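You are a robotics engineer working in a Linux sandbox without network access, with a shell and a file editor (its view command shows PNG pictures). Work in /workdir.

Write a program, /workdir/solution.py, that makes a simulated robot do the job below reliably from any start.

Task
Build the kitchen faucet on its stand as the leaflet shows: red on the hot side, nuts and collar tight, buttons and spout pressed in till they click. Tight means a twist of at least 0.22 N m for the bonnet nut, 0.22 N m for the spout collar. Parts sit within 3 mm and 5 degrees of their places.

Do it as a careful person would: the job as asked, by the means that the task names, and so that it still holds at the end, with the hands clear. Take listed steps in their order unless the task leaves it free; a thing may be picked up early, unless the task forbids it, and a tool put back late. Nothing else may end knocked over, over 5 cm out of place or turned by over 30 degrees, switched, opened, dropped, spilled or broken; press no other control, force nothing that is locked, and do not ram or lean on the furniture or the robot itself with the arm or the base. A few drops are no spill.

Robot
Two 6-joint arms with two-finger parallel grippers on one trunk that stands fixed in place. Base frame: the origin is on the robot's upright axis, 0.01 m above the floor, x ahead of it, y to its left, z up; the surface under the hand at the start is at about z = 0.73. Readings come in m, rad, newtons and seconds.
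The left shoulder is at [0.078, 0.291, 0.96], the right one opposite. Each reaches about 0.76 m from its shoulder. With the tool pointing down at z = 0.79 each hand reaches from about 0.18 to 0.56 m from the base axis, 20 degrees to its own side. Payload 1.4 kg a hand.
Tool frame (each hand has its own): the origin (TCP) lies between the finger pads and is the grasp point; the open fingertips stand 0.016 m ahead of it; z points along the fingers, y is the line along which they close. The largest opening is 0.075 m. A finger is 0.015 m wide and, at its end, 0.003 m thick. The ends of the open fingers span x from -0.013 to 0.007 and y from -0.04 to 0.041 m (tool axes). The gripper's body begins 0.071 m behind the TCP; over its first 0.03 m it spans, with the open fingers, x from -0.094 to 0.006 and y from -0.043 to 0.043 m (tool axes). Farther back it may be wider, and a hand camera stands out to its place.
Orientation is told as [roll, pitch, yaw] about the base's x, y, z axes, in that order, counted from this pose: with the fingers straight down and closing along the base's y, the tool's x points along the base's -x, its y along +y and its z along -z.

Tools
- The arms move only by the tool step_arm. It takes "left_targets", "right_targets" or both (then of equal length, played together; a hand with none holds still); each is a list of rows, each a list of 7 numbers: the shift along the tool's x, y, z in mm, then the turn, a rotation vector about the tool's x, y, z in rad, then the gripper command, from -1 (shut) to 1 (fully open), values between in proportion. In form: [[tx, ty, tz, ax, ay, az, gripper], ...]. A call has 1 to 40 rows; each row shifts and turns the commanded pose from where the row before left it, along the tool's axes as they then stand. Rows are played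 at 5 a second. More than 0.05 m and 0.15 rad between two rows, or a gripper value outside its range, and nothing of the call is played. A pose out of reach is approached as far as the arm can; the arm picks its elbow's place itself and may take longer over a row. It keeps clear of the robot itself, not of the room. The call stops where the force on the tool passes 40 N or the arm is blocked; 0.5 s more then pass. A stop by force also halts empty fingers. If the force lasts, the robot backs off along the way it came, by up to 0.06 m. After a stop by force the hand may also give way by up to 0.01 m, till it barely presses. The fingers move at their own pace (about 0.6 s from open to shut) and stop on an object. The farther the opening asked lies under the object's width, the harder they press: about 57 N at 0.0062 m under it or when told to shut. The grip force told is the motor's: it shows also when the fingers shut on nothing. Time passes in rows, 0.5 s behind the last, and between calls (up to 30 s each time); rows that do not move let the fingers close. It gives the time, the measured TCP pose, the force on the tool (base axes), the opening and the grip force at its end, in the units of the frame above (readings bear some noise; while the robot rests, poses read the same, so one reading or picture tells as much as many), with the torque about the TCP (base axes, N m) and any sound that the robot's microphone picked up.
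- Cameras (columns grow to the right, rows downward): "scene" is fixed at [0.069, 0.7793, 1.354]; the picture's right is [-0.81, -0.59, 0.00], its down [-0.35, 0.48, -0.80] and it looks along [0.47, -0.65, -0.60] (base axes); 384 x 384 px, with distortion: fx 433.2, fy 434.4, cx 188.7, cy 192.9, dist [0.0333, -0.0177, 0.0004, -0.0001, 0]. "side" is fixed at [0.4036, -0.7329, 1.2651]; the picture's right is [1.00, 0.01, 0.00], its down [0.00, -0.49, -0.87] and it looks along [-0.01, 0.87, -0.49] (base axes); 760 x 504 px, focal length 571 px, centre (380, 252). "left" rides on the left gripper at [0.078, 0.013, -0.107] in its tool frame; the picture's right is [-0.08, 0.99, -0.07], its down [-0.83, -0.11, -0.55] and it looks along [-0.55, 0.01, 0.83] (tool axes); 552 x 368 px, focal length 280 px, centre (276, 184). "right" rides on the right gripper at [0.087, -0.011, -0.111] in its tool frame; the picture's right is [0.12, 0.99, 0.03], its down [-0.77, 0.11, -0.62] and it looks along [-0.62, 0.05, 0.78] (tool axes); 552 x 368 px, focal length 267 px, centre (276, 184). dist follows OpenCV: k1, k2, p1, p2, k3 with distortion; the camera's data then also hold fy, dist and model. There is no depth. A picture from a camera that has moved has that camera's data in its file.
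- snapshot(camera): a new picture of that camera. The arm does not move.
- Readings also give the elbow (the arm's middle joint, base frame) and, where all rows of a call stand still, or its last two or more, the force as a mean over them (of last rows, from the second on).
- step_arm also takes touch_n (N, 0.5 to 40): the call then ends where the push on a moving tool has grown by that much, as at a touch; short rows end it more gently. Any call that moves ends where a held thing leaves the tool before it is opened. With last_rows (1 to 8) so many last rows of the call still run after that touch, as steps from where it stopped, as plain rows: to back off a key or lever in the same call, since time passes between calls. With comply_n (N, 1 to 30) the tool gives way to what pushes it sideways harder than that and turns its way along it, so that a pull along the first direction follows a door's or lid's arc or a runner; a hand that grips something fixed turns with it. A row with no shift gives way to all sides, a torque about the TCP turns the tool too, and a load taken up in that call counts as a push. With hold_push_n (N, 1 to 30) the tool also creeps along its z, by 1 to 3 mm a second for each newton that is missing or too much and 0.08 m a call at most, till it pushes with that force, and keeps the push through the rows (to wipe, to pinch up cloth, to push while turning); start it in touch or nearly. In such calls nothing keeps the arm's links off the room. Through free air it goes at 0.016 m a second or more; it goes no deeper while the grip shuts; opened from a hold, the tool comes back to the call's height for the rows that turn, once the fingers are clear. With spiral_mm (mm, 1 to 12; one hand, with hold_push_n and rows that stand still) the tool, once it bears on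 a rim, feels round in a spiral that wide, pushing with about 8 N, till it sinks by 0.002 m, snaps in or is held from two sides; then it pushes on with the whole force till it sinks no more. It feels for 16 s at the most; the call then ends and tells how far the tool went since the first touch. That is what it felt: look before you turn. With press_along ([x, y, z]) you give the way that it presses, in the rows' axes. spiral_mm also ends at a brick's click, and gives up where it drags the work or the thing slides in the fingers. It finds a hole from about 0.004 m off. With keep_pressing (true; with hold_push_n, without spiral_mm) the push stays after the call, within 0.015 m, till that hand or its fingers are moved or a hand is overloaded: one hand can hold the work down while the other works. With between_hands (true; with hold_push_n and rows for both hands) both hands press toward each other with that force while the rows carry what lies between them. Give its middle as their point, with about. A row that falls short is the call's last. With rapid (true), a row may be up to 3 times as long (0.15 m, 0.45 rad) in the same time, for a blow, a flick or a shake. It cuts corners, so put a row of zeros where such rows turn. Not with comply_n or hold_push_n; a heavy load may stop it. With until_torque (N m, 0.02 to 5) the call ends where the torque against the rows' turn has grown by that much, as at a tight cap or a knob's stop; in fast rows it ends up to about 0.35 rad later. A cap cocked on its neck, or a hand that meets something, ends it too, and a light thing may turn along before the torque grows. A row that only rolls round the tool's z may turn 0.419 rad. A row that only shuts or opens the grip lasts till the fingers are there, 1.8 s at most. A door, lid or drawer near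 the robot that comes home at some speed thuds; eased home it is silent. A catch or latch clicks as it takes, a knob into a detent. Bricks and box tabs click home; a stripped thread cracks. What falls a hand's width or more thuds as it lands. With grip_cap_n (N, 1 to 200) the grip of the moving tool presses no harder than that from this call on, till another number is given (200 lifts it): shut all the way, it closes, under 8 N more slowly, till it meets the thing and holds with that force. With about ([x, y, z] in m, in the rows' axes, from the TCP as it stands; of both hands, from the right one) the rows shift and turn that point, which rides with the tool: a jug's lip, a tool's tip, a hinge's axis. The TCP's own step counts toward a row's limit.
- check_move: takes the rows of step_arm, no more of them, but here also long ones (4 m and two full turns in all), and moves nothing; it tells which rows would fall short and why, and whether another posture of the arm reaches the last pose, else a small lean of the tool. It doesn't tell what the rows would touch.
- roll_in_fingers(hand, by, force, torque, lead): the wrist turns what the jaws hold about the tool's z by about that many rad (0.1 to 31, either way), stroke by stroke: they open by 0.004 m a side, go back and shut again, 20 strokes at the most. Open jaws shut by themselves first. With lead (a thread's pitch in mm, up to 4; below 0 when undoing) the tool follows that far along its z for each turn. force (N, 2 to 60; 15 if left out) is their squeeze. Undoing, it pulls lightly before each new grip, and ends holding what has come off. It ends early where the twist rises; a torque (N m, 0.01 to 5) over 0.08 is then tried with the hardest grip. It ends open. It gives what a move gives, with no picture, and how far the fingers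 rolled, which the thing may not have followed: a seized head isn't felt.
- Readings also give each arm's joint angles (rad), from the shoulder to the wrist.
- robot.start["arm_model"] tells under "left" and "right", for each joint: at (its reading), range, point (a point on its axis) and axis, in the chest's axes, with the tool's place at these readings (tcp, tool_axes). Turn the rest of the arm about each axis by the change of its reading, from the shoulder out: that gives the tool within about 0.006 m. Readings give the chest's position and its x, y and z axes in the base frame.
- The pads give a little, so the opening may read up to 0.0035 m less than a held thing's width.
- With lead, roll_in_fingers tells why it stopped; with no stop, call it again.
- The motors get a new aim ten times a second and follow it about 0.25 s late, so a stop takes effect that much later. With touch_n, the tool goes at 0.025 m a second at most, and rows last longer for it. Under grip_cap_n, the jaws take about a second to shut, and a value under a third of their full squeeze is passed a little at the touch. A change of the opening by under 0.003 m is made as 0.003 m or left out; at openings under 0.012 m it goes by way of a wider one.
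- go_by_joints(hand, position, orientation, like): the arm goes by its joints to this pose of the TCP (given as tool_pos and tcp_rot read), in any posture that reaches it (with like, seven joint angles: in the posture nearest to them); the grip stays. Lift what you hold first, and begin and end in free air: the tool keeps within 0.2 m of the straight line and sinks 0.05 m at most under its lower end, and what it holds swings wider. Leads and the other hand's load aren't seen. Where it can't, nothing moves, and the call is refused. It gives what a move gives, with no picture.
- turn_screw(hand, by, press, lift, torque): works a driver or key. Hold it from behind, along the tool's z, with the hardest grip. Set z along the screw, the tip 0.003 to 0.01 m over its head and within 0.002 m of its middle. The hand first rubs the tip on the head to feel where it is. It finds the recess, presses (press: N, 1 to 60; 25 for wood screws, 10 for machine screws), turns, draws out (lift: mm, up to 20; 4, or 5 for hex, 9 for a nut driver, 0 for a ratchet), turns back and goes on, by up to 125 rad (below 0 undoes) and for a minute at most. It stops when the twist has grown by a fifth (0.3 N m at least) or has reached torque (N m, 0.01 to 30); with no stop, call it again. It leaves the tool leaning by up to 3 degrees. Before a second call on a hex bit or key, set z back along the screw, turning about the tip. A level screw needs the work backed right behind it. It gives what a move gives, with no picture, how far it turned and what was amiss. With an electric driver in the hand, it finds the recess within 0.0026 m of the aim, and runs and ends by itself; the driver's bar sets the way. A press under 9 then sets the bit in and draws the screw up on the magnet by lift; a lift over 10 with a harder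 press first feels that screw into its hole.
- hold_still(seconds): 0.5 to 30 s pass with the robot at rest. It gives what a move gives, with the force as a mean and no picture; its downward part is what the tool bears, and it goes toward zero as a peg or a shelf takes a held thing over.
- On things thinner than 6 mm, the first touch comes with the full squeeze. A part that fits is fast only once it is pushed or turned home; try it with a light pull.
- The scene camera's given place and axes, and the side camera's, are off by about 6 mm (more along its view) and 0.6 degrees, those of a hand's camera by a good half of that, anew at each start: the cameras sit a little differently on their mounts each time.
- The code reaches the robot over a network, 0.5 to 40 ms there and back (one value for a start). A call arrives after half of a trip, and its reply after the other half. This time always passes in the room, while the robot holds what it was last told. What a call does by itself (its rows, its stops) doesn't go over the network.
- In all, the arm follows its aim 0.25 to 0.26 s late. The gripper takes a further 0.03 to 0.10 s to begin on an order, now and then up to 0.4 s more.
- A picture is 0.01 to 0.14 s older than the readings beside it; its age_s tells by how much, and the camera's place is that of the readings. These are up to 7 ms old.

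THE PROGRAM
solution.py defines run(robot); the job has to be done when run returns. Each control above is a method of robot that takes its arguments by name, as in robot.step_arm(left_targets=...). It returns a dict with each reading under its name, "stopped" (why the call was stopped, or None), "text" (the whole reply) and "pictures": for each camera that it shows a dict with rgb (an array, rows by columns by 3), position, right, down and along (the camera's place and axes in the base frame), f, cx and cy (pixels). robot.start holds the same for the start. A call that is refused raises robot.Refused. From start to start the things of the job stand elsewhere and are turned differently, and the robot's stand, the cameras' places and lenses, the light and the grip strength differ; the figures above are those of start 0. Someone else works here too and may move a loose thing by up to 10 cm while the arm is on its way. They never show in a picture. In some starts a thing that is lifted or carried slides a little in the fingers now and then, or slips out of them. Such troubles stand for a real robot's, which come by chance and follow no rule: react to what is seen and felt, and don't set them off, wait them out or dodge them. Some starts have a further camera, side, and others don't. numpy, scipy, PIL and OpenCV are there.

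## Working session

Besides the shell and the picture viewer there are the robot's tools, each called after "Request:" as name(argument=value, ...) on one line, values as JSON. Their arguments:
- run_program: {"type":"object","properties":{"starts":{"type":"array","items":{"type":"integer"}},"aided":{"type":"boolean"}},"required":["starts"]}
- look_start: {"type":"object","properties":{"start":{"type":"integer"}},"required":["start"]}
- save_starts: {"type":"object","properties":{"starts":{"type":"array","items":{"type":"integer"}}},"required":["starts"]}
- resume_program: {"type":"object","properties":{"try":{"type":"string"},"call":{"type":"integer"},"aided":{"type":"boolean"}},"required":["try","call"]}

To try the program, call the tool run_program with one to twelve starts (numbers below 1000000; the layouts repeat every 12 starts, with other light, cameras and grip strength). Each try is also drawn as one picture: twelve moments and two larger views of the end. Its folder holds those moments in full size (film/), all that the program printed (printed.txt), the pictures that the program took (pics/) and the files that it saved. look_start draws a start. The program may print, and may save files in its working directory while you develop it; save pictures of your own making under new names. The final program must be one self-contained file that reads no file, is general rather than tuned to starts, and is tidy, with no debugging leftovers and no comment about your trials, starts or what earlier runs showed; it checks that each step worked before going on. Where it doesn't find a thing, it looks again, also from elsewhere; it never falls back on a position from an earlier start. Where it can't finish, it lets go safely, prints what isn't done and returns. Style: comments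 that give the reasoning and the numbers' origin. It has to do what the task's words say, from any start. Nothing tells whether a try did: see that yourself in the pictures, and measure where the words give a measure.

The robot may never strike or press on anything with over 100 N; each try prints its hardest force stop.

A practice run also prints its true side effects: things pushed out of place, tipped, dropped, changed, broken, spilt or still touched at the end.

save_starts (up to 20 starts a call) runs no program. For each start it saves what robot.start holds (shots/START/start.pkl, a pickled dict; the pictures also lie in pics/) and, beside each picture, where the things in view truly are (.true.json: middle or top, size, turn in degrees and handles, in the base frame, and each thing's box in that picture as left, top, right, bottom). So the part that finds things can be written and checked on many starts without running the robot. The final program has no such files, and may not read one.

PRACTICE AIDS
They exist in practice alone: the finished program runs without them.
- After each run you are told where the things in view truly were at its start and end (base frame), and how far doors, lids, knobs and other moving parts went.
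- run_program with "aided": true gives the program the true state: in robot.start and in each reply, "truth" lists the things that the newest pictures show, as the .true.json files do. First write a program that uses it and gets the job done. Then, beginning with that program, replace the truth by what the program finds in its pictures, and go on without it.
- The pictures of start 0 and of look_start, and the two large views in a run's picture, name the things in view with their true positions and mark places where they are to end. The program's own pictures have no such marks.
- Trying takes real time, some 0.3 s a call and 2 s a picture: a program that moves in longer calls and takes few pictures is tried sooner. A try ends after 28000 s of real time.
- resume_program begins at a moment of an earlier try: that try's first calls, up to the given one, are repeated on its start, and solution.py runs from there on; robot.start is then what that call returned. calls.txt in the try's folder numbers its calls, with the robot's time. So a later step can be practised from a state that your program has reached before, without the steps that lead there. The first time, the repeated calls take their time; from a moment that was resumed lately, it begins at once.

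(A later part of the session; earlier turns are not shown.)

View /workdir/v/a.png

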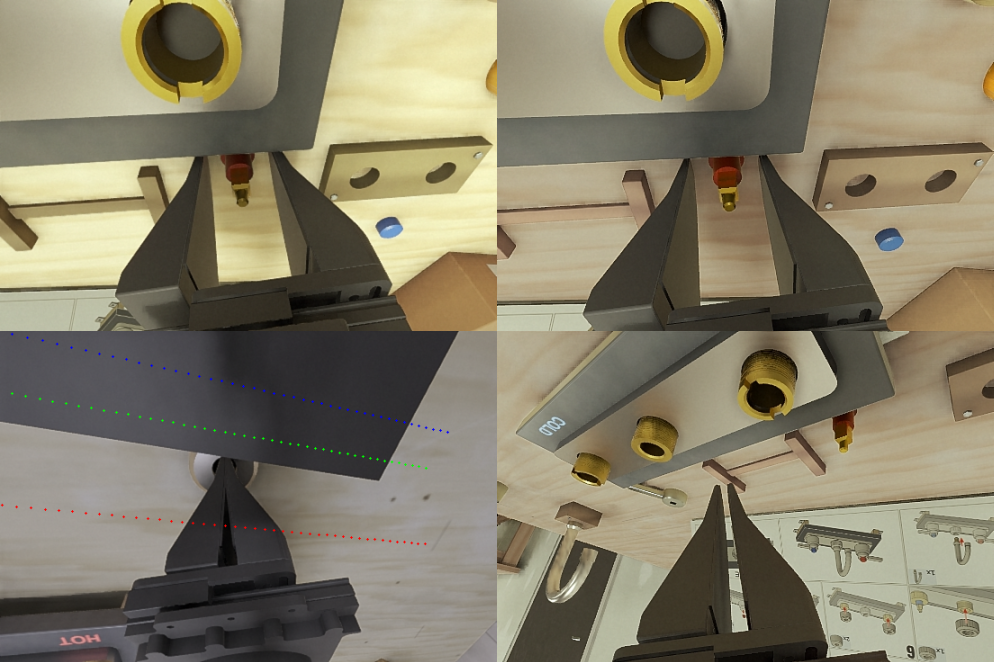

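```bash
cd /workdir && grep -n "fit_loose\|is not part\]\|block" src/*.py && cat src/30_shapes.py | sed -n 1,149p
```

```text
src/35_parts.py:45:    block = Shape().turned([(42, 0), (42, 26)])  # a square one at any turn
src/35_parts.py:55:                lever=lever, button=button, spout=spout, block=block, strip=strip, rest=rest,
src/50_fit.py:197:def fit_loose(thing, views, covariance, others):
src/60_find.py:167:        elif kind == "spout":  # by the block that it stands in
src/60_find.py:219:            merit = fit_loose(thing, best, doubt, self.things + under)
src/60_find.py:265:        """The block or rest, if any, that a thing has under it on the table."""
src/60_find.py:266:        kind, height = dict(spout="block", plate="rest").get(thing.kind), thing.place[2] - self.table
src/60_find.py:296:                   if {thing.kind, other.kind} != {"block", "spout"})
src/60_find.py:345:                        if norm(thing.place - view.eye) < 0.6 and thing.kind not in ("spout", "strip", "block")]
src/70_plan.py:100:    hidden = np.any([thing.hides(marks, eye, -MM) for thing in scene.things if thing is not part],
src/70_plan.py:206:    """How far straight up a part comes free; the spout stands deep in its block."""
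src/80_hand.py:50:    view, others = arm.look(), [thing for thing in scene.things if thing is not part]
src/80_hand.py:56:        fits.append((fit_loose(seen, [view], unsure, others) - 0.01 * norm(step), seen))
src/85_fitting.py:54:            merit = fit_loose(way, views, spread(0.5, 3.5, 1.5, 4), [scene.stand])
src/90_job.py:65:    """Turns the spout in its block if that brings some cost under a limit."""
# ---------------------------------------------------------------------------------------------
# Shapes: convex solids (for sight lines and clearance) and edges (for fitting to pictures)
# ---------------------------------------------------------------------------------------------

class Solid:
    """The convex hull of some points, kept as planes, with upright holes (x, y, radius)."""

    def __init__(self, points, holes=()):
        self.points, self.holes = np.array(points, float), list(holes)
        planes = ConvexHull(self.points).equations
        planes = planes[np.unique(planes.round(5), axis=0, return_index=True)[1]]
        self.normals, self.offsets = planes[:, :3].T, planes[:, 3]
        self.middle = self.points.mean(axis=0)
        self.radius = norm(self.points - self.middle).max()

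    def distance(self, points):
        """Never more than the true distance; below zero inside."""
        least = (points @ self.normals + self.offsets).max(axis=-1)
        for *middle, radius in self.holes:
            least = np.maximum(least, radius - norm(points[..., :2] - middle))
        return least

    def hides(self, points, eye, swell):
        """Which sight lines from the points to the eye cross the solid, grown by swell."""
        at_point = points @ self.normals + (self.offsets - swell)
        at_eye = eye @ self.normals + (self.offsets - swell)
        with np.errstate(divide="ignore", invalid="ignore"):
            crossing = at_point / (at_point - at_eye)
        enters = np.where(at_point > at_eye, crossing, 0).max(axis=1)
        leaves = np.where(at_point < at_eye, crossing, 1).min(axis=1)
        ends = np.clip([enters, leaves], 0, 1)
        hidden = ends[0] < ends[1]
        for *middle, radius in self.holes:
            off = norm((points + ends[..., None] * (eye - points))[..., :2] - middle)
            hidden &= off.max(axis=0) > radius - swell
        return hidden

    def placed(self, T):
        return Solid(apply(T, self.points),
                     [(*apply(T, [x, y, 0])[:2], radius) for x, y, radius in self.holes])


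def skin_of(corners, spacing):
    """Points all over the hull of some corners."""
    shares = np.array([(a, b, 24 - a - b) for a in range(25) for b in range(25 - a)]) / 24
    points = np.r_[corners, (shares @ corners[ConvexHull(corners).simplices]).reshape(-1, 3)]
    return points[np.unique((points / spacing).round(), axis=0, return_index=True)[1]]


class Shape:
    """A thing's build, given in mm in its own frame (z up from its underside).

    An edge sample is a point, the edge's direction there and a signed radius: with a radius
    it stands for the outline of a round side, which depends on where one looks from."""

    def __init__(self):
        self.solids, self.edges = [], np.zeros((0, 7))
        self.groups = []

    @cached_property
    def radius(self):
        return max(norm(solid.points).max() for solid in self.solids)

    @cached_property
    def skin(self):
        return np.vstack([skin_of(solid.points, 8 * MM) for solid in self.solids])

    def joined(self, other, T):
        """This shape with another one fixed to it at a pose."""
        both = Shape()
        both.solids = self.solids + [solid.placed(T) for solid in other.solids]
        both.edges = np.r_[self.edges, np.c_[apply(T, other.edges[:, :3]),
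                                             other.edges[:, 3:6] @ T[:3, :3].T, other.edges[:, 6]]]
        return both

    def add_edges(self, points, directions, radius=0.0):
        rows = np.zeros((len(points), 7))
        rows[:, :3], rows[:, 3:6], rows[:, 6] = points * MM, directions, radius * MM
        self.edges = np.vstack([self.edges, rows])
        self.groups.append(len(rows))
        return self

    def circle(self, r, z, x=0.0, y=0.0, arc=(0, 2 * np.pi)):
        count = int(r * (arc[1] - arc[0]) / 1.2) + 1
        a = arc[0] + (np.arange(count) + 0.5) / count * (arc[1] - arc[0])
        c, s = np.cos(a), np.sin(a)
        return self.add_edges(np.c_[x + r * c, y + r * s, z + 0 * a], np.c_[-s, c, 0 * a])

    def line(self, a, b, radius=0.0, spacing=1.2):
        a, b = np.array(a, float), np.array(b, float)
        count = max(int(norm(b - a) / spacing), 3)
        points = np.linspace(a, b, count + 1)[1:-1]
        for r in {radius, -radius}:
            self.add_edges(points, unit(b - a), r)
        return self

    def lines(self, corners, **options):
        for a, b in zip(corners, corners[1:]):
            self.line(a, b, **options)
        return self

    def rectangle(self, x0, x1, y0, y1, z, **options):
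        return self.lines([(x0, y0, z), (x1, y0, z), (x1, y1, z), (x0, y1, z), (x0, y0, z)],
                          **options)

    def box(self, x0, x1, y0, y1, z0, z1):
        self.solids.append(Solid([np.array([x, y, z]) * MM for x in (x0, x1)
                                  for y in (y0, y1) for z in (z0, z1)]))
        return self

    def turned(self, profile, x=0.0, y=0.0):
        """A solid of revolution from (radius, height) pairs."""
        a = np.arange(20) * np.pi / 10
        self.solids.append(Solid(np.vstack(
            [np.c_[x + r * np.cos(a), y + r * np.sin(a), z + 0 * a] for r, z in profile]) * MM))
        return self

    def hole(self, r, *heights, y=0.0):
        """A hole through the last solid, with its edges at some heights."""
        self.solids[-1].holes.append((0, y * MM, r * MM))
        for z in heights:
            self.circle(r, z, y=y)
        return self

    def drum(self, r, z0, z1, x=0.0, y=0.0):
        """An upright cylinder with its outline and its top and bottom edges."""
        self.turned([(r, z0), (r, z1)], x, y).line((x, y, z0), (x, y, z1), r)
        return self.circle(r, z1, x, y).circle(r, z0, x, y)


def hand_solids(width):
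    """Corner points of the fingers' convex pieces and of the gripper's body (tool frame)."""
    half = width / 2 / MM - 0.5
    solids = [[(x, side * (half + y), z) for x, thick, z in piece for y in (0, thick)]
              for piece in FINGER_PIECES for side in (-1, 1)]
    solids.append([(x, y, z) for x in (-94, 6.6) for y in (-43, 43) for z in (-70, -101)])
    solids.append([(x, half + y, z) for x in (-94, 6.6) for y in (-36, 24) for z in (-61, -71)])
    return [np.array(points) * MM for points in solids]


# A finger from its tip back, as (tool x, thickness, tool z) in mm, from the hands' own pictures.
FINGER_PIECES = [
    [(6.6, 3, 16), (-3.5, 3, 16), (-17, 5, 1), (6.6, 7.5, -12), (-28, 7.5, -12)],
    [(6.6, 7.5, -12), (-28, 7.5, -12), (6.6, 19, -40), (-52, 19, -40)],
    [(6.6, 19, -40), (-52, 19, -40), (6.6, 25, -52), (-94, 25, -54), (6.6, 25, -63),
     (-94, 25, -70)],
]
```

```bash
cd /workdir && cat src/75_move.py src/20_arm.py
```

```text
# ---------------------------------------------------------------------------------------------
# Moving through free air, and looking
# ---------------------------------------------------------------------------------------------

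FOREARM = np.array(list(product(np.linspace(0, 275, 7), (-35, 35), (0, 90)))) * MM
BERTH = 0.028  # m that a travelling arm keeps from things, since it trails and cuts corners


def thinned(points, spacing):
    return points[np.unique((points / spacing).round(), axis=0, return_index=True)[1]]


def room_along(scene, arm, path):
    """The clearance of the arm and its load at each posture."""
    hand = thinned(hand_skin(arm, round(max(arm.width, (arm.jaws + 1) * OPENING / 2) / MM)), 0.015)
    if arm.load:
        hand = np.r_[hand, apply(arm.hold, thinned(arm.load.shape.skin, 0.01) * arm.load.size)]
    frames = chain(arm.base, path)
    points = np.concatenate([skin @ F[:, :3, :3].transpose(0, 2, 1) + F[:, None, :3, 3]
                             for F, skin in ((frames[2], FOREARM), (frames[6], hand))], axis=1)
    floor = scene.table + scene.headroom
    return np.minimum(scene.clearance(points), points[..., 2].min(axis=1) - floor)


def bulk_of(arm):
    """An arm as a thing, which the other arm has to keep clear of."""
    frames, bulk = chain(arm.base, arm.q), Thing("fingers", np.eye(4), 1)
    limbs = Shape().box(-60, 60, -60, 60, 0, 320).box(-60, 310, -65, 65, -40, 125)
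    bulk.shape = Shape()
    bulk.shape.solids = [limb.placed(frame) for limb, frame in zip(limbs.solids, frames[1:])] \
        + [Shape().box(-60, 60, -60, 60, -120, 50).solids[0].placed(frames[3])] \
        + [Solid(apply(frames[6], corners)) for corners in hand_pieces(arm, arm.width)]
    return bulk


def raised(arm, q, height):
    """A posture with the hand that much higher: straight up as far as the arm can, and on
    from there with the shoulder."""
    heights = np.linspace(height, 0, 9)
    above = inverse(arm.base, np.array([lifted(forward(arm.base, q), h) for h in heights]))
    k = np.argmax(np.r_[arm.slack(above[:-1]) > 0.04, True])
    return above[k] + np.eye(6)[1] * (height - heights[k]) / jacobian(arm.base, above[k])[2, 1]


def withdrawn(arm, q, distance):
    """A posture with the hand that far back along its fingers, or else that much higher."""
    back = inverse(arm.base, forward(arm.base, q) @ pose(-UP * distance))
    return back if arm.slack(back) > 0 else raised(arm, q, distance)


def travel(scene, arm, goal):
    """Goes to a posture by the shortest way that keeps clear, rising or drawing in on it."""
    for other in scene.arms:
        if not (other is arm or other.load or other.parked or goal is arm.parking):
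            travel(scene, other, other.parking)
    if not (arm.aim_known and arm.load):
        arm.fix_aim()
    ends, arm.trim = (arm.q, goal), np.zeros(6)
    stops = []
    for q in ends:
        drawn_in = np.r_[q[0], arm.parking[1:4], q[4:]]
        stops += [q] + [raised(arm, q, h) for h in (0.03, 0.07, 0.12, 0.2)] + [drawn_in]
        stops += [(stops[-3] + drawn_in) / 2, drawn_in - [0, 0.1, 0.45, -0.4, 0, 0],
                  withdrawn(arm, q, 0.12)]
    last = len(stops) // 2

    @cache
    def leg(a, b):
        count = int(3 * arm.rows(np.linspace(stops[a], stops[b], 4)).sum()) + 2
        return np.linspace(stops[a], stops[b], count)[1:] if a != b else np.zeros((0, 6))

    @cache
    def spare(a, b):
        """Close to its ends a way need only gain clearance."""
        if a == b:
            return 0.0
        tips = forward(arm.base, leg(a, b))[:, :3, 3]
        need = np.min([room - 2 * MM + 0.15 * np.maximum(norm(tips - tip) - 0.04, 0)
                       for room, tip in zip(end_rooms, end_tips)], axis=0)
        return min((room_along(scene, arm, leg(a, b)) - np.minimum(need, BERTH)).min(),
                   arm.slack(leg(a, b)).min() - min(arm.slack(ends[0]), 0), 0.0)

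    end_rooms = room_along(scene, arm, np.array(ends))
    end_tips = forward(arm.base, np.array(ends))[:, :3, 3]
    ways = [((0, a), (a, b), (b, last)) for a in range(last) for b in range(last, len(stops))]
    # Someone may have moved a thing into the way, so a long one should lie high.
    low = forward(arm.base, np.array(stops))[:, 2, 3] < scene.table + 0.095
    low = 12 * low * (norm(np.diff(end_tips[:, :2], axis=0)) > 0.06)
    ways.sort(key=lambda way: sum(len(leg(a, b)) + 6 * (a != b) for a, b in way)
              + low[list(way[1])].sum())
    for short in (0, 4 * MM, 10 * MM):
        for way in ways:
            if all(spare(*way[k]) >= -short for k in (0, 2, 1)):
                dbg('   travel', arm.side, way, short, end_rooms * 1000)
                return arm.follow(*[leg(a, b) for a, b in way if a != b])
    raise Trouble(f"there is no clear way for the {arm.side} arm")


def viewpoints(scene, spot, count, slope, across):
    """(arm, posture) pairs from which empty hands see a spot from different sides, at about so
    many degrees from straight down, and as nearly across a direction as they can."""
    found = []
    sides, slopes, rolls, stretches = (v.ravel() for v in np.meshgrid(
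        np.arange(12) * np.pi / 6, np.radians(slope + np.array([-15, 0, 15])), np.arange(16) * np.pi / 8, (1, 1.25, 1.6)))
    # The spot is put 15 degrees above the picture's middle and 17 aside, clear of the fingers.
    cameras = spin(2, sides) @ spin(1, slopes + np.pi) @ spin(2, rolls)
    cameras[:, :3, 3] = spot - cameras[:, :3, 2] * 0.23 * stretches[:, None]
    eyes, cameras = cameras[:, :3, 3], cameras @ spin(1, 0.3) @ spin(0, -0.26)
    hidden = {tuple(eye): any(thing.hides(spot + 0.06 * unit(eye - spot)[None], eye, 5 * MM)[0]
                              for thing in scene.things) for eye in np.unique(eyes, axis=0)}
    arms = [arm for arm in scene.arms if not arm.load]
    postures = np.array([inverse(arm.base, cameras @ inv(arm.mount)) for arm in arms])
    costs = np.array([strain(arm, cameras @ inv(arm.mount)) + 0.3 * np.nan_to_num(norm(q - arm.q))
                      for arm, q in zip(arms, postures)])
    costs += 2 * stretches + 8 * (slopes - np.radians(slope)) ** 2
    costs += [5 * hidden[tuple(eye)] + 10 * (unit(eye - spot) @ across) ** 2 for eye in eyes]
    while len(found) < count and np.isfinite(costs.min()):
        a, k = np.unravel_index(costs.argmin(), costs.shape)
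        costs[a, k] = np.inf
        if room_along(scene, arms[a], postures[a, k:k + 1])[0] > BERTH:
            found.append((arms[a], postures[a, k]))
            costs += 6 * np.exp(-(norm(unit(eyes - spot) - unit(eyes[k] - spot)) / 0.4) ** 2)
            costs[a] -= 0.5
    return sorted(found, key=lambda each: (each[0].side, each[1][5]))


def look_at(scene, spot, count, slope, across=(0, 0, 0)):
    views = []
    for arm, posture in viewpoints(scene, spot, count, slope, across):
        with suppress(Trouble):
            travel(scene, arm, posture)
            if arm.width > 0.02:
                arm.set_grip(4 * MM)
            views.append(arm.look())
        if not arm.parked and any(other.load for other in scene.arms):
            travel(scene, arm, arm.parking)
    return views


def seek_out(scene, views, area, rounds):
    """Adds views of an area to the list till the missing things are found there."""
    visited = [(9, 9)]
    for left in range(rounds, -1, -1):
        spots = scene.find(views, area) if views else [np.mean(area, axis=0)]
        spots = [spot for spot in spots if norm(np.array(visited) - spot).min() > 0.06]
        if not (scene.missing and left and spots):
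            return
        dbg('SEARCH', scene.missing, spots[0] * 1000)
        visited.append(spots[0])
        new = look_at(scene, np.r_[spots[0], scene.table + 0.02], 3, slope=28)
        with suppress(Trouble):  # without common marks the readings have to do
            register(scene.arms, scene.views, new)
        views += new


# Tool poses for the first sweep, as (reach, height, tilt, yaw, roll): above all that stands on
# the table, and as unlike each other as can be, which is what calibration needs.
SWEEP = [(0.29, 0.96, -0.15, 0.0, 0.2), (0.43, 1.0, 0.3, 1.3, 0.0), (0.33, 0.98, 0.25, -0.3, -0.25),
         (0.43, 1.0, 0.2, -1.3, 0.1), (0.29, 0.96, -0.1, 0.5, -0.1), (0.45, 1.0, 0.3, 0.0, 0.15)]


def sweep(arms, first):
    """Each hand in turn takes pictures all over its side of the table."""
    def go(arm, q):
        arm.follow(np.linspace(arm.q, q, 12)[1:])

    views = []
    for arm in arms:
        arm.fix_aim()
    go(arms[0], arms[0].parking)
    for arm in arms[::-1]:
        own = []
        for k, bearing in enumerate(np.linspace(-0.75, 1.7, 15) * np.sign(arm.parking[0])):
            reach, height, tilt, yaw, roll = SWEEP[(first + k) % len(SWEEP)]
            arm.set_grip(OPENING if k < 3 else 4 * MM, wait=False)  # shut fingers hide less
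            go(arm, inverse(arm.base, pose(arm.foot * [1, 1, 0], UP * bearing)
                            @ pose([reach, 0, height], [0, -tilt, 0]) @ spin(0, roll)
                            @ spin(2, yaw) @ FINGERS_DOWN))
            own.append(arm.look())
        go(arm, arm.parking)
        find_mount(arm, own[:3])
        views += own
    for view in views:
        view.place_camera()
    return views

# ---------------------------------------------------------------------------------------------
# One soft arm
# ---------------------------------------------------------------------------------------------

# Measured on this kind of arm, joint by joint from the shoulder out.
FRICTION = np.array([7, 20, 16, 13, 13, 13]) * 1e-3  # rad by which a joint trails its aim
BREAKAWAY = FRICTION * [1.5, 1.8, 1.3, 1.5, 1.5, 1.5]  # rad of lead that starts it in one row
SCATTER = np.array([1.7, 2.5, 5, 2.2, 1.5, 2]) * 1e-3  # rad by which a nudge misses
STIFFNESS = np.array([80, 80, 80, 10, 10, 10.0])     # N m per rad between aim and motor
WINDUP = np.array([0.06, 0.06, 0.06, 0.12, 0.16, 0.16])  # gear twist per rad of that lag
BACKLASH = np.array([2.3, 0, 0, 0, 0, 0]) * 1e-3     # play that gravity does not take up
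WRIST_SAG = 0.010     # rad by which the wrist gives when the hand is held out level
SHOULDER_SAG = 0.012  # rad per metre that the wrist stands out from the shoulder
FOOT_LEAN = np.array([0, -0.015])  # rad by which an arm's foot mostly leans back
OPENING = 0.075


def stretch_of(q):
    """How far the wrist stands out from the shoulder."""
    return LINKS[1, 2] * np.sin(q[1]) + LINKS[2, 0] * np.cos(q[1] + q[2])


def sag(q):
    pitch = q[1] + q[2] + q[3]
    return np.array([0, SHOULDER_SAG * stretch_of(q), 0, -WRIST_SAG * np.sin(pitch),
                     -0.7 * WRIST_SAG * np.sin(q[4]) * np.cos(pitch), 0])


def heft(q):
    """The further lead (rad) that the shoulder needs to lift and to lower a stretched arm."""
    return np.outer([-0.085, 0.02], np.eye(6)[1]) * max(stretch_of(q) - 0.21, 0)


class Arm:
    """Keeps the motors' aim, the readings and the calibration of one arm.

    The aim is worked out joint by joint, so that friction can be allowed for and a push is
    a pure force; step_arm gets the tool poses that belong to those joint angles."""

    def __init__(self, robot, side):
        self.robot, self.side = robot, side
        model = robot.start["arm_model"][side]
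        self.foot = np.array(robot.start["chest position"]) + [*model["point"][0][:2], 0]
        ends = (np.array(model["range"])[JOINTS].T - JOINT_ZERO) * JOINT_SIGN[side]
        self.low, self.high = ends.min(axis=0), ends.max(axis=0)
        self.errors = np.zeros(11)  # six joints' offsets, the foot's lean (2) and shift (3)
        self.mount = None           # the camera's pose in the tool frame
        self.load = self.hold = None  # the thing in the fingers, and its pose in the tool frame
        self.grip = None              # the grip in which it was taken
        self.jaws, self.load_width, self.clicks = 1.0, 0.0, 0
        self.kicks, self.trim = np.array([-BREAKAWAY, BREAKAWAY]), np.zeros(6)
        self.parking = np.array([0.9 if side == "left" else -0.9, 0, 0, -0.15, 0, 0])
        self.read(robot.start)
        self.aim, self.aim_known = self.motors.copy(), False

    def read(self, reply):
        """Takes in a reply's readings."""
        side = self.side
        self.motors = (np.array(reply[side + "_joint angles"])[JOINTS] - JOINT_ZERO) \
            * JOINT_SIGN[side]
        self.told = pose(reply[side + "_tool_pos"],
                         Rotation.from_euler("xyz", reply[side + "_tcp_rot"]).as_rotvec()) \
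            @ FINGERS_DOWN
        self.width = reply[side + "_width"]
        self.twist = reply[side + "_ft_torque"][2]

    @property
    def offset(self):
        """True joint angles minus their readings."""
        return self.errors[:6]

    @property
    def base(self):
        return pose(self.foot + self.errors[8:], [*self.errors[6:8] + FOOT_LEAN, 0])

    @property
    def q(self):
        """Best estimate of the true joint angles."""
        lag = self.aim - self.motors
        return (self.motors + self.offset + sag(self.motors) - WINDUP * lag
                - BACKLASH * np.clip(lag / (0.7 * FRICTION), -1, 1))

    @property
    def tool(self):
        return forward(self.base, self.q)

    @property
    def parked(self):
        return norm(self.q - self.parking) < 0.2

    @property
    def holds(self):
        """Whether the fingers still have the load as they took it. Once a small part has tipped
        between them, their tips stand out under it."""
        return bool(self.load) and abs(self.width - self.load_width) < 3 * MM and (
            self.load.kind == "spout" or (self.grip.tool @ self.hold)[2, 2] > np.cos(0.25))

    def motors_for(self, q):
        return q - self.offset - sag(q)

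    def slack(self, q):
        """How far (rad) true joint angles stay from the joints' ends and a straight elbow."""
        m = q - self.offset
        least = np.minimum(np.minimum(m - self.low, self.high - m).min(axis=-1), bend_of(q) - 0.3)
        return np.nan_to_num(least, nan=-1.0)

    def play(self, aims, **options):
        """Sends motor aims, one a row; more rows where a step would be too long for one."""
        aims = self.spaced(np.clip(aims, self.low + 0.004, self.high - 0.004))
        for first in range(0, len(aims), 40):
            T = forward(self.base, np.array([self.aim, *aims[first:first + 40]]))
            steps = inv(T[:-1]) @ T[1:]
            rows = np.c_[steps[:, :3, 3] / MM, rotvec(steps[:, :3, :3]), [self.jaws] * len(steps)]
            try:
                reply = self.robot.step_arm(**{self.side + "_targets": rows.tolist()}, **options)
            except self.robot.Refused as refusal:
                raise Trouble(str(refusal)) from refusal
            self.read(reply)
            self.aim = aims[first + len(rows) - 1]
            if self.load and reply["stopped"]:
                self.load.pose = forward(self.base, self.motors + self.offset) @ self.hold
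            self.clicks += any(sound in str(reply.get("heard")) for sound in ("snap", "click"))
            if reply["stopped"] or "out of reach" in reply["text"]:
                self.aim, self.aim_known = self.motors.copy(), False  # the command is dropped
                if reply["stopped"] or norm(aims[-1] - self.motors) > 0.1:
                    raise Trouble(reply["stopped"] or f"the {self.side} arm fell short")

    def fix_aim(self):
        """Rows go on from the robot's own command, which strays from the aim in the course of
        many rows. go_by_joints sets it outright; the arm must be in free air."""
        T = forward(pose(self.foot), self.aim) @ FINGERS_DOWN
        like = np.insert(self.aim * JOINT_SIGN[self.side] + JOINT_ZERO, 2, 0)
        with suppress(self.robot.Refused):
            self.read(self.robot.go_by_joints(
                hand=self.side, position=T[:3, 3].tolist(), like=like.tolist(),
                orientation=Rotation.from_matrix(T[:3, :3]).as_euler("xyz").tolist()))
            self.aim_known = True

    def spaced(self, aims):
        out = [self.aim]
        for aim in aims:
            count = 1
            while self.rows(np.linspace(out[-1], aim, count + 1)).max() > 1:
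                count += 1
            out += list(np.linspace(out[-1], aim, count + 1)[1:])
        return out[1:]

    def rows(self, path):
        """The length of each step in rows, which may have 0.05 m and 0.15 rad."""
        T = forward(self.base, path)
        steps = inv(T[:-1]) @ T[1:]
        return np.max([norm(steps[:, :3, 3]) / 0.048, norm(rotvec(steps[:, :3, :3])) / 0.145,
                       np.abs(np.diff(path, axis=0)).max(axis=1) / 0.2], axis=0)

    def effort(self, q, force, point=None):
        """By how much the aims must lead for the hand to give a force (and torque) at a point."""
        return jacobian(self.base, q, point)[:len(force)].T @ force / STIFFNESS

    def rest(self, motors):
        """The aim that leaves the joints in the middle of their friction."""
        if not self.load:
            return motors + self.trim
        q, (weight, middle) = motors + self.offset, WEIGHTS[self.load.kind]
        point = apply(forward(self.base, q) @ self.hold, np.array(middle) * MM)
        return motors + self.trim + self.effort(q, UP * weight * self.load.size ** 3, point)

    def aims_along(self, path):
        """Aims for a path of the motors, each leading by its joint's friction."""
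        way, aims = np.zeros(6), []
        for before, motors in zip(path, path[1:]):
            way = np.clip(way + (motors - before) / 0.002, -1, 1)
            lead = FRICTION * way + (heft(motors) * np.maximum([-way, way], 0)).sum(axis=0)
            aims.append(self.rest(motors) + lead)
        return np.array(aims)

    def follow(self, *legs, pace=1.0, lead=0.0):
        """Runs through legs of true joint angles, easing in and out of each, since the arm
        overshoots at a sudden stop. lead is added to all aims."""
        path = [self.motors]
        for leg in legs:
            leg = np.array([path[-1]] + [self.motors_for(q) for q in leg])
            length = np.r_[0, np.cumsum(self.rows(leg))]
            t = np.linspace(0, 1, int(1.6 * length[-1] / pace) + 5)[1:]
            at = length[-1] * t ** 2 * (6 - 8 * t + 3 * t ** 2)
            path += list(np.column_stack([np.interp(at, length, joint) for joint in leg.T]))
        aims = self.aims_along(path)
        self.kicks = (self.kicks + [-BREAKAWAY, BREAKAWAY]) / 2  # they hold for one posture
        self.play(np.r_[aims, aims[[-1, -1]], [self.rest(path[-1])]] + lead)

    def line(self, goal):
        """True joint angles along the straight way from here to a tool pose."""
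        here = self.tool
        way = gap(here, goal)
        path = inverse(self.base, np.array([moved(here, way * t) for t in np.arange(1, 9) / 8]))
        if self.slack(path).min() < min(self.slack(self.q), 0) - 0.02:
            raise Trouble(f"the {self.side} arm does not reach that far")
        return path

    def nudge(self, change):
        """Moves joints by a few mrad. A steady aim would stick and then jump; short pulses
        past the breakaway let a joint creep up to its goal. What it then lacks or has too
        much corrects the next pulses."""
        goal, used = self.motors + change, np.array([change < 0, change > 0])
        kicks = self.kicks + heft(goal)
        rest = self.rest(goal) + kicks.mean(axis=0)
        pulse = np.where(change, self.rest(goal) + (kicks * used).sum(axis=0), rest)
        self.play([pulse, rest] * 3)
        lack = goal - self.motors
        stuck = lack * change > 0.9 * change ** 2
        self.kicks += used * np.clip(0.6 * lack + 0.0015 * stuck * np.sign(change), -0.004, 0.004)
        # Near a straight elbow the robot's own joint aims part from these; a joint that runs
        # off unasked shows by how much.
        self.trim += np.where((change == 0) & (np.abs(lack) > 0.008), lack.clip(-0.02, 0.02), 0)

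    def relax(self):
        self.play([self.rest(self.motors)])

    def set_grip(self, width, wait=True, **options):
        self.jaws = float(np.clip(2 * width / OPENING - 1, -1, 1))
        if wait:
            self.play([self.aim], **options)

    def look(self):
        picture = self.robot.snapshot(camera=self.side)["pictures"][self.side]
        return View(picture, self)
```

```bash
cd /workdir && sed -n 1,135p src/85_fitting.py
```

```text
# ---------------------------------------------------------------------------------------------
# Fitting a part to the stand
# ---------------------------------------------------------------------------------------------

# Heights of a part's underside (mm over the table), found by touch: when it is home, when it
# clears all that is built, and at each edge on which it can come to rest between the two.
HEIGHTS = {"plate": (SLAB, RIM, [RIM]), "cartridge": (48, RIM, [RIM]),
           "nut": (59, 109, [88, 73.5]), "collar": (54, RIM, [RIM]), "bell": (54, 109, [77]),
           "lever": (87.7, 109, [109, 101]), "button": (104, 109, [109]),
           "spout": (54, 80, [78])}
PUSHED, CLICKING = ("cartridge", "button", "spout"), ("button", "spout")
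THREAD = 5  # mm that a nut or collar stands above its seat before it is turned
TIGHT = 0.22  # N m, as the task asks
WRIST_FRICTION = 0.17  # N m, the most by which the twist reads too high


class Seat:
    """A part's place on the stand: on the side +1 or -1 of its middle (0)."""

    def __init__(self, scene, kind, colour, side):
        self.scene, self.name, self.side = scene, (kind, colour), side
        self.part, self.clicks = None, sum(arm.clicks for arm in scene.arms)
        home, clear, edges = HEIGHTS[kind]
        self.clear, self.edges = clear - home, np.array(edges) - home
        self.on_stand = pose(np.array([0, side * PITCH, home]) * MM * scene.size,
                             UP * side * np.pi / 2 * (kind == "lever"))  # levers point outward
        self.pose = scene.stand.pose @ self.on_stand
        self.rise, self.looks, self.begun = (self.clear + 13) * MM, 0, False

    @property
    def clicked(self):
        return sum(arm.clicks for arm in self.scene.arms) > self.clicks

    def bears(self, part):
        return norm((part.place - self.pose[:3, 3])[:2]) < 6 * MM

    def inspect(self, lenience):
        """Finds the part on the seat, at any height and turn, in views from the side, where its
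        height shows best. Returns those views."""
        scene, part = self.scene, self.part
        views = look_at(scene, part.at(self.pose).middle + 5 * MM * UP,
                        2 if part.kind in ("plate", "spout") or lenience == 1 else 1, slope=55)
        stand = copy(scene.stand)
        for view in views:  # each is put right by the stand
            stand.pose = scene.stand.pose
            fit(stand, [view], spread(3, 2.5, 0.6, 0.4), [part])
            view.pose = scene.stand.pose @ inv(stand.pose) @ view.pose
        # A lever's handle is easily mistaken for the plate's edges, so its last turn is favoured.
        turn, fits = yaw_of(inv(self.pose) @ part.pose), []
        heights = np.arange(0, self.edges[0] + 3, 3) * MM
        for options in ([(0, 0)], product(heights, [0]), product(heights, yaws_of(part.kind))):
            way = likeliest([part.at(lifted(self.pose, height) @ spin(2, turn + more))
                             for height, more in options], views, [scene.stand])
            merit = fit_loose(way, views, spread(0.5, 3.5, 1.5, 4), [scene.stand])
            fits.append((merit - 0.04 * abs(yaw_of(inv(part.pose) @ way.pose)), merit, way))
        merit, seen = max(fits, key=FIRST)[1:]
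        [note(view, seen, scene.stand) for view in views]
        dbg(f'SIDE {merit:.2f}', gap(self.pose, seen.pose) * 1000, truth(part))
        if merit < lenience * LEAST_MERIT[part.kind]:
            scene.lose(part)
            raise Trouble(f"the {part} is not seen on its seat")
        part.pose, self.looks = seen.pose, self.looks + 1
        return views

    def is_filled(self):
        """Whether the part is home, by its click or its height, and turned the right way; if so,
        it counts as a piece of the stand from now on. One that looks a little off each time it
        has been fitted is only seen so."""
        scene, part, home = self.scene, self.part, self.part.at(self.pose)
        if not (part.kind == "button" and self.clicked):
            views = self.inspect(0.8)
            grace = 0.5 * min(self.looks, 3)
            low = gap(self.pose, part.pose)[2] < (1.8 + grace) * MM
            turn = yaw_of(inv(self.pose) @ part.pose)
            askew = part.kind in ("lever", "spout") and abs(turn) > np.radians(2.5 + grace)
            if askew or not (self.clicked if part.kind in CLICKING else low):
                return False
            # It has a millimetre of play, which would mislead later looks at the stand.
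            home.pose = self.pose @ spin(2, turn)
            fit(home, views, spread(0.7, 0.1, 0.1, 1), [scene.stand])
            dbg('HOME', gap(self.pose, home.pose) * 1000)
        part.pose = home.pose
        scene.shift(part, fitted=True)
        return True

    def reopen(self):
        """Makes the fitted part a thing of its own again, to be checked but not to be lifted."""
        self.scene.shift(self.part, fitted=False)
        self.rise = 0


class Fitting:
    """Brings a held part to its seat, by sight (one picture shows both) and then by feel.

    Heights are in mm above the seat."""

    def __init__(self, seat, arm):
        self.seat, self.arm, self.grip = seat, arm, arm.grip
        self.strokes, seat.begun = 0, True
        self.built = seat.scene.stand
        self.part, self.stand = arm.load, self.built.at(self.built.pose)
        self.mm = MM * self.part.size
        self.period = None if self.part.kind == "spout" else PERIODS.get(self.part.kind)
        self.can_push = abs(self.grip.tilt) < 0.65  # else the soft wrist bends away
        # By how many mm the part is farther off than it looks: wide ones look a little near,
        # and of thin ones a picture tells least.
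        self.farther, self.doubt = (1.5, 1.2) if self.grip.width > 0.03 else (0.5, 2.0)

    def goal(self, height):
        """The part's pose at a height, in the nearest of its equal turns."""
        T = self.stand.pose @ self.seat.on_stand @ pose(UP * height * self.mm)
        return T @ spin(2, self.turn - wrap(self.turn, self.period) if self.period else self.turn)

    @property
    def turn(self):
        return yaw_of(inv(self.stand.pose @ self.seat.on_stand) @ self.part.pose)

    @property
    def height(self):
        return (inv(self.goal(0)) @ self.part.pose)[2, 3] / self.mm

    def sight_stand(self, view):
        """The readings place the stand only to some millimetres, and differently by posture."""
        anew = self.built.at(self.built.pose)
        fit(anew, [view], spread(3, 2.5, 0.6, 0.4), [self.part])
        merit, self.stand = max([(fit(stand, [view], spread(1.3, 1, 0.4, 0.3), [self.part]), stand)
                                 for stand in (self.stand, anew)], key=FIRST)
        return merit

    def look(self):
        if not self.arm.holds:
            raise Trouble(f"the {self.part} has slipped")
        view = self.arm.look()
        merit = sight_held(self.arm, view, [self.stand])
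        stand_merit = self.sight_stand(view)
```

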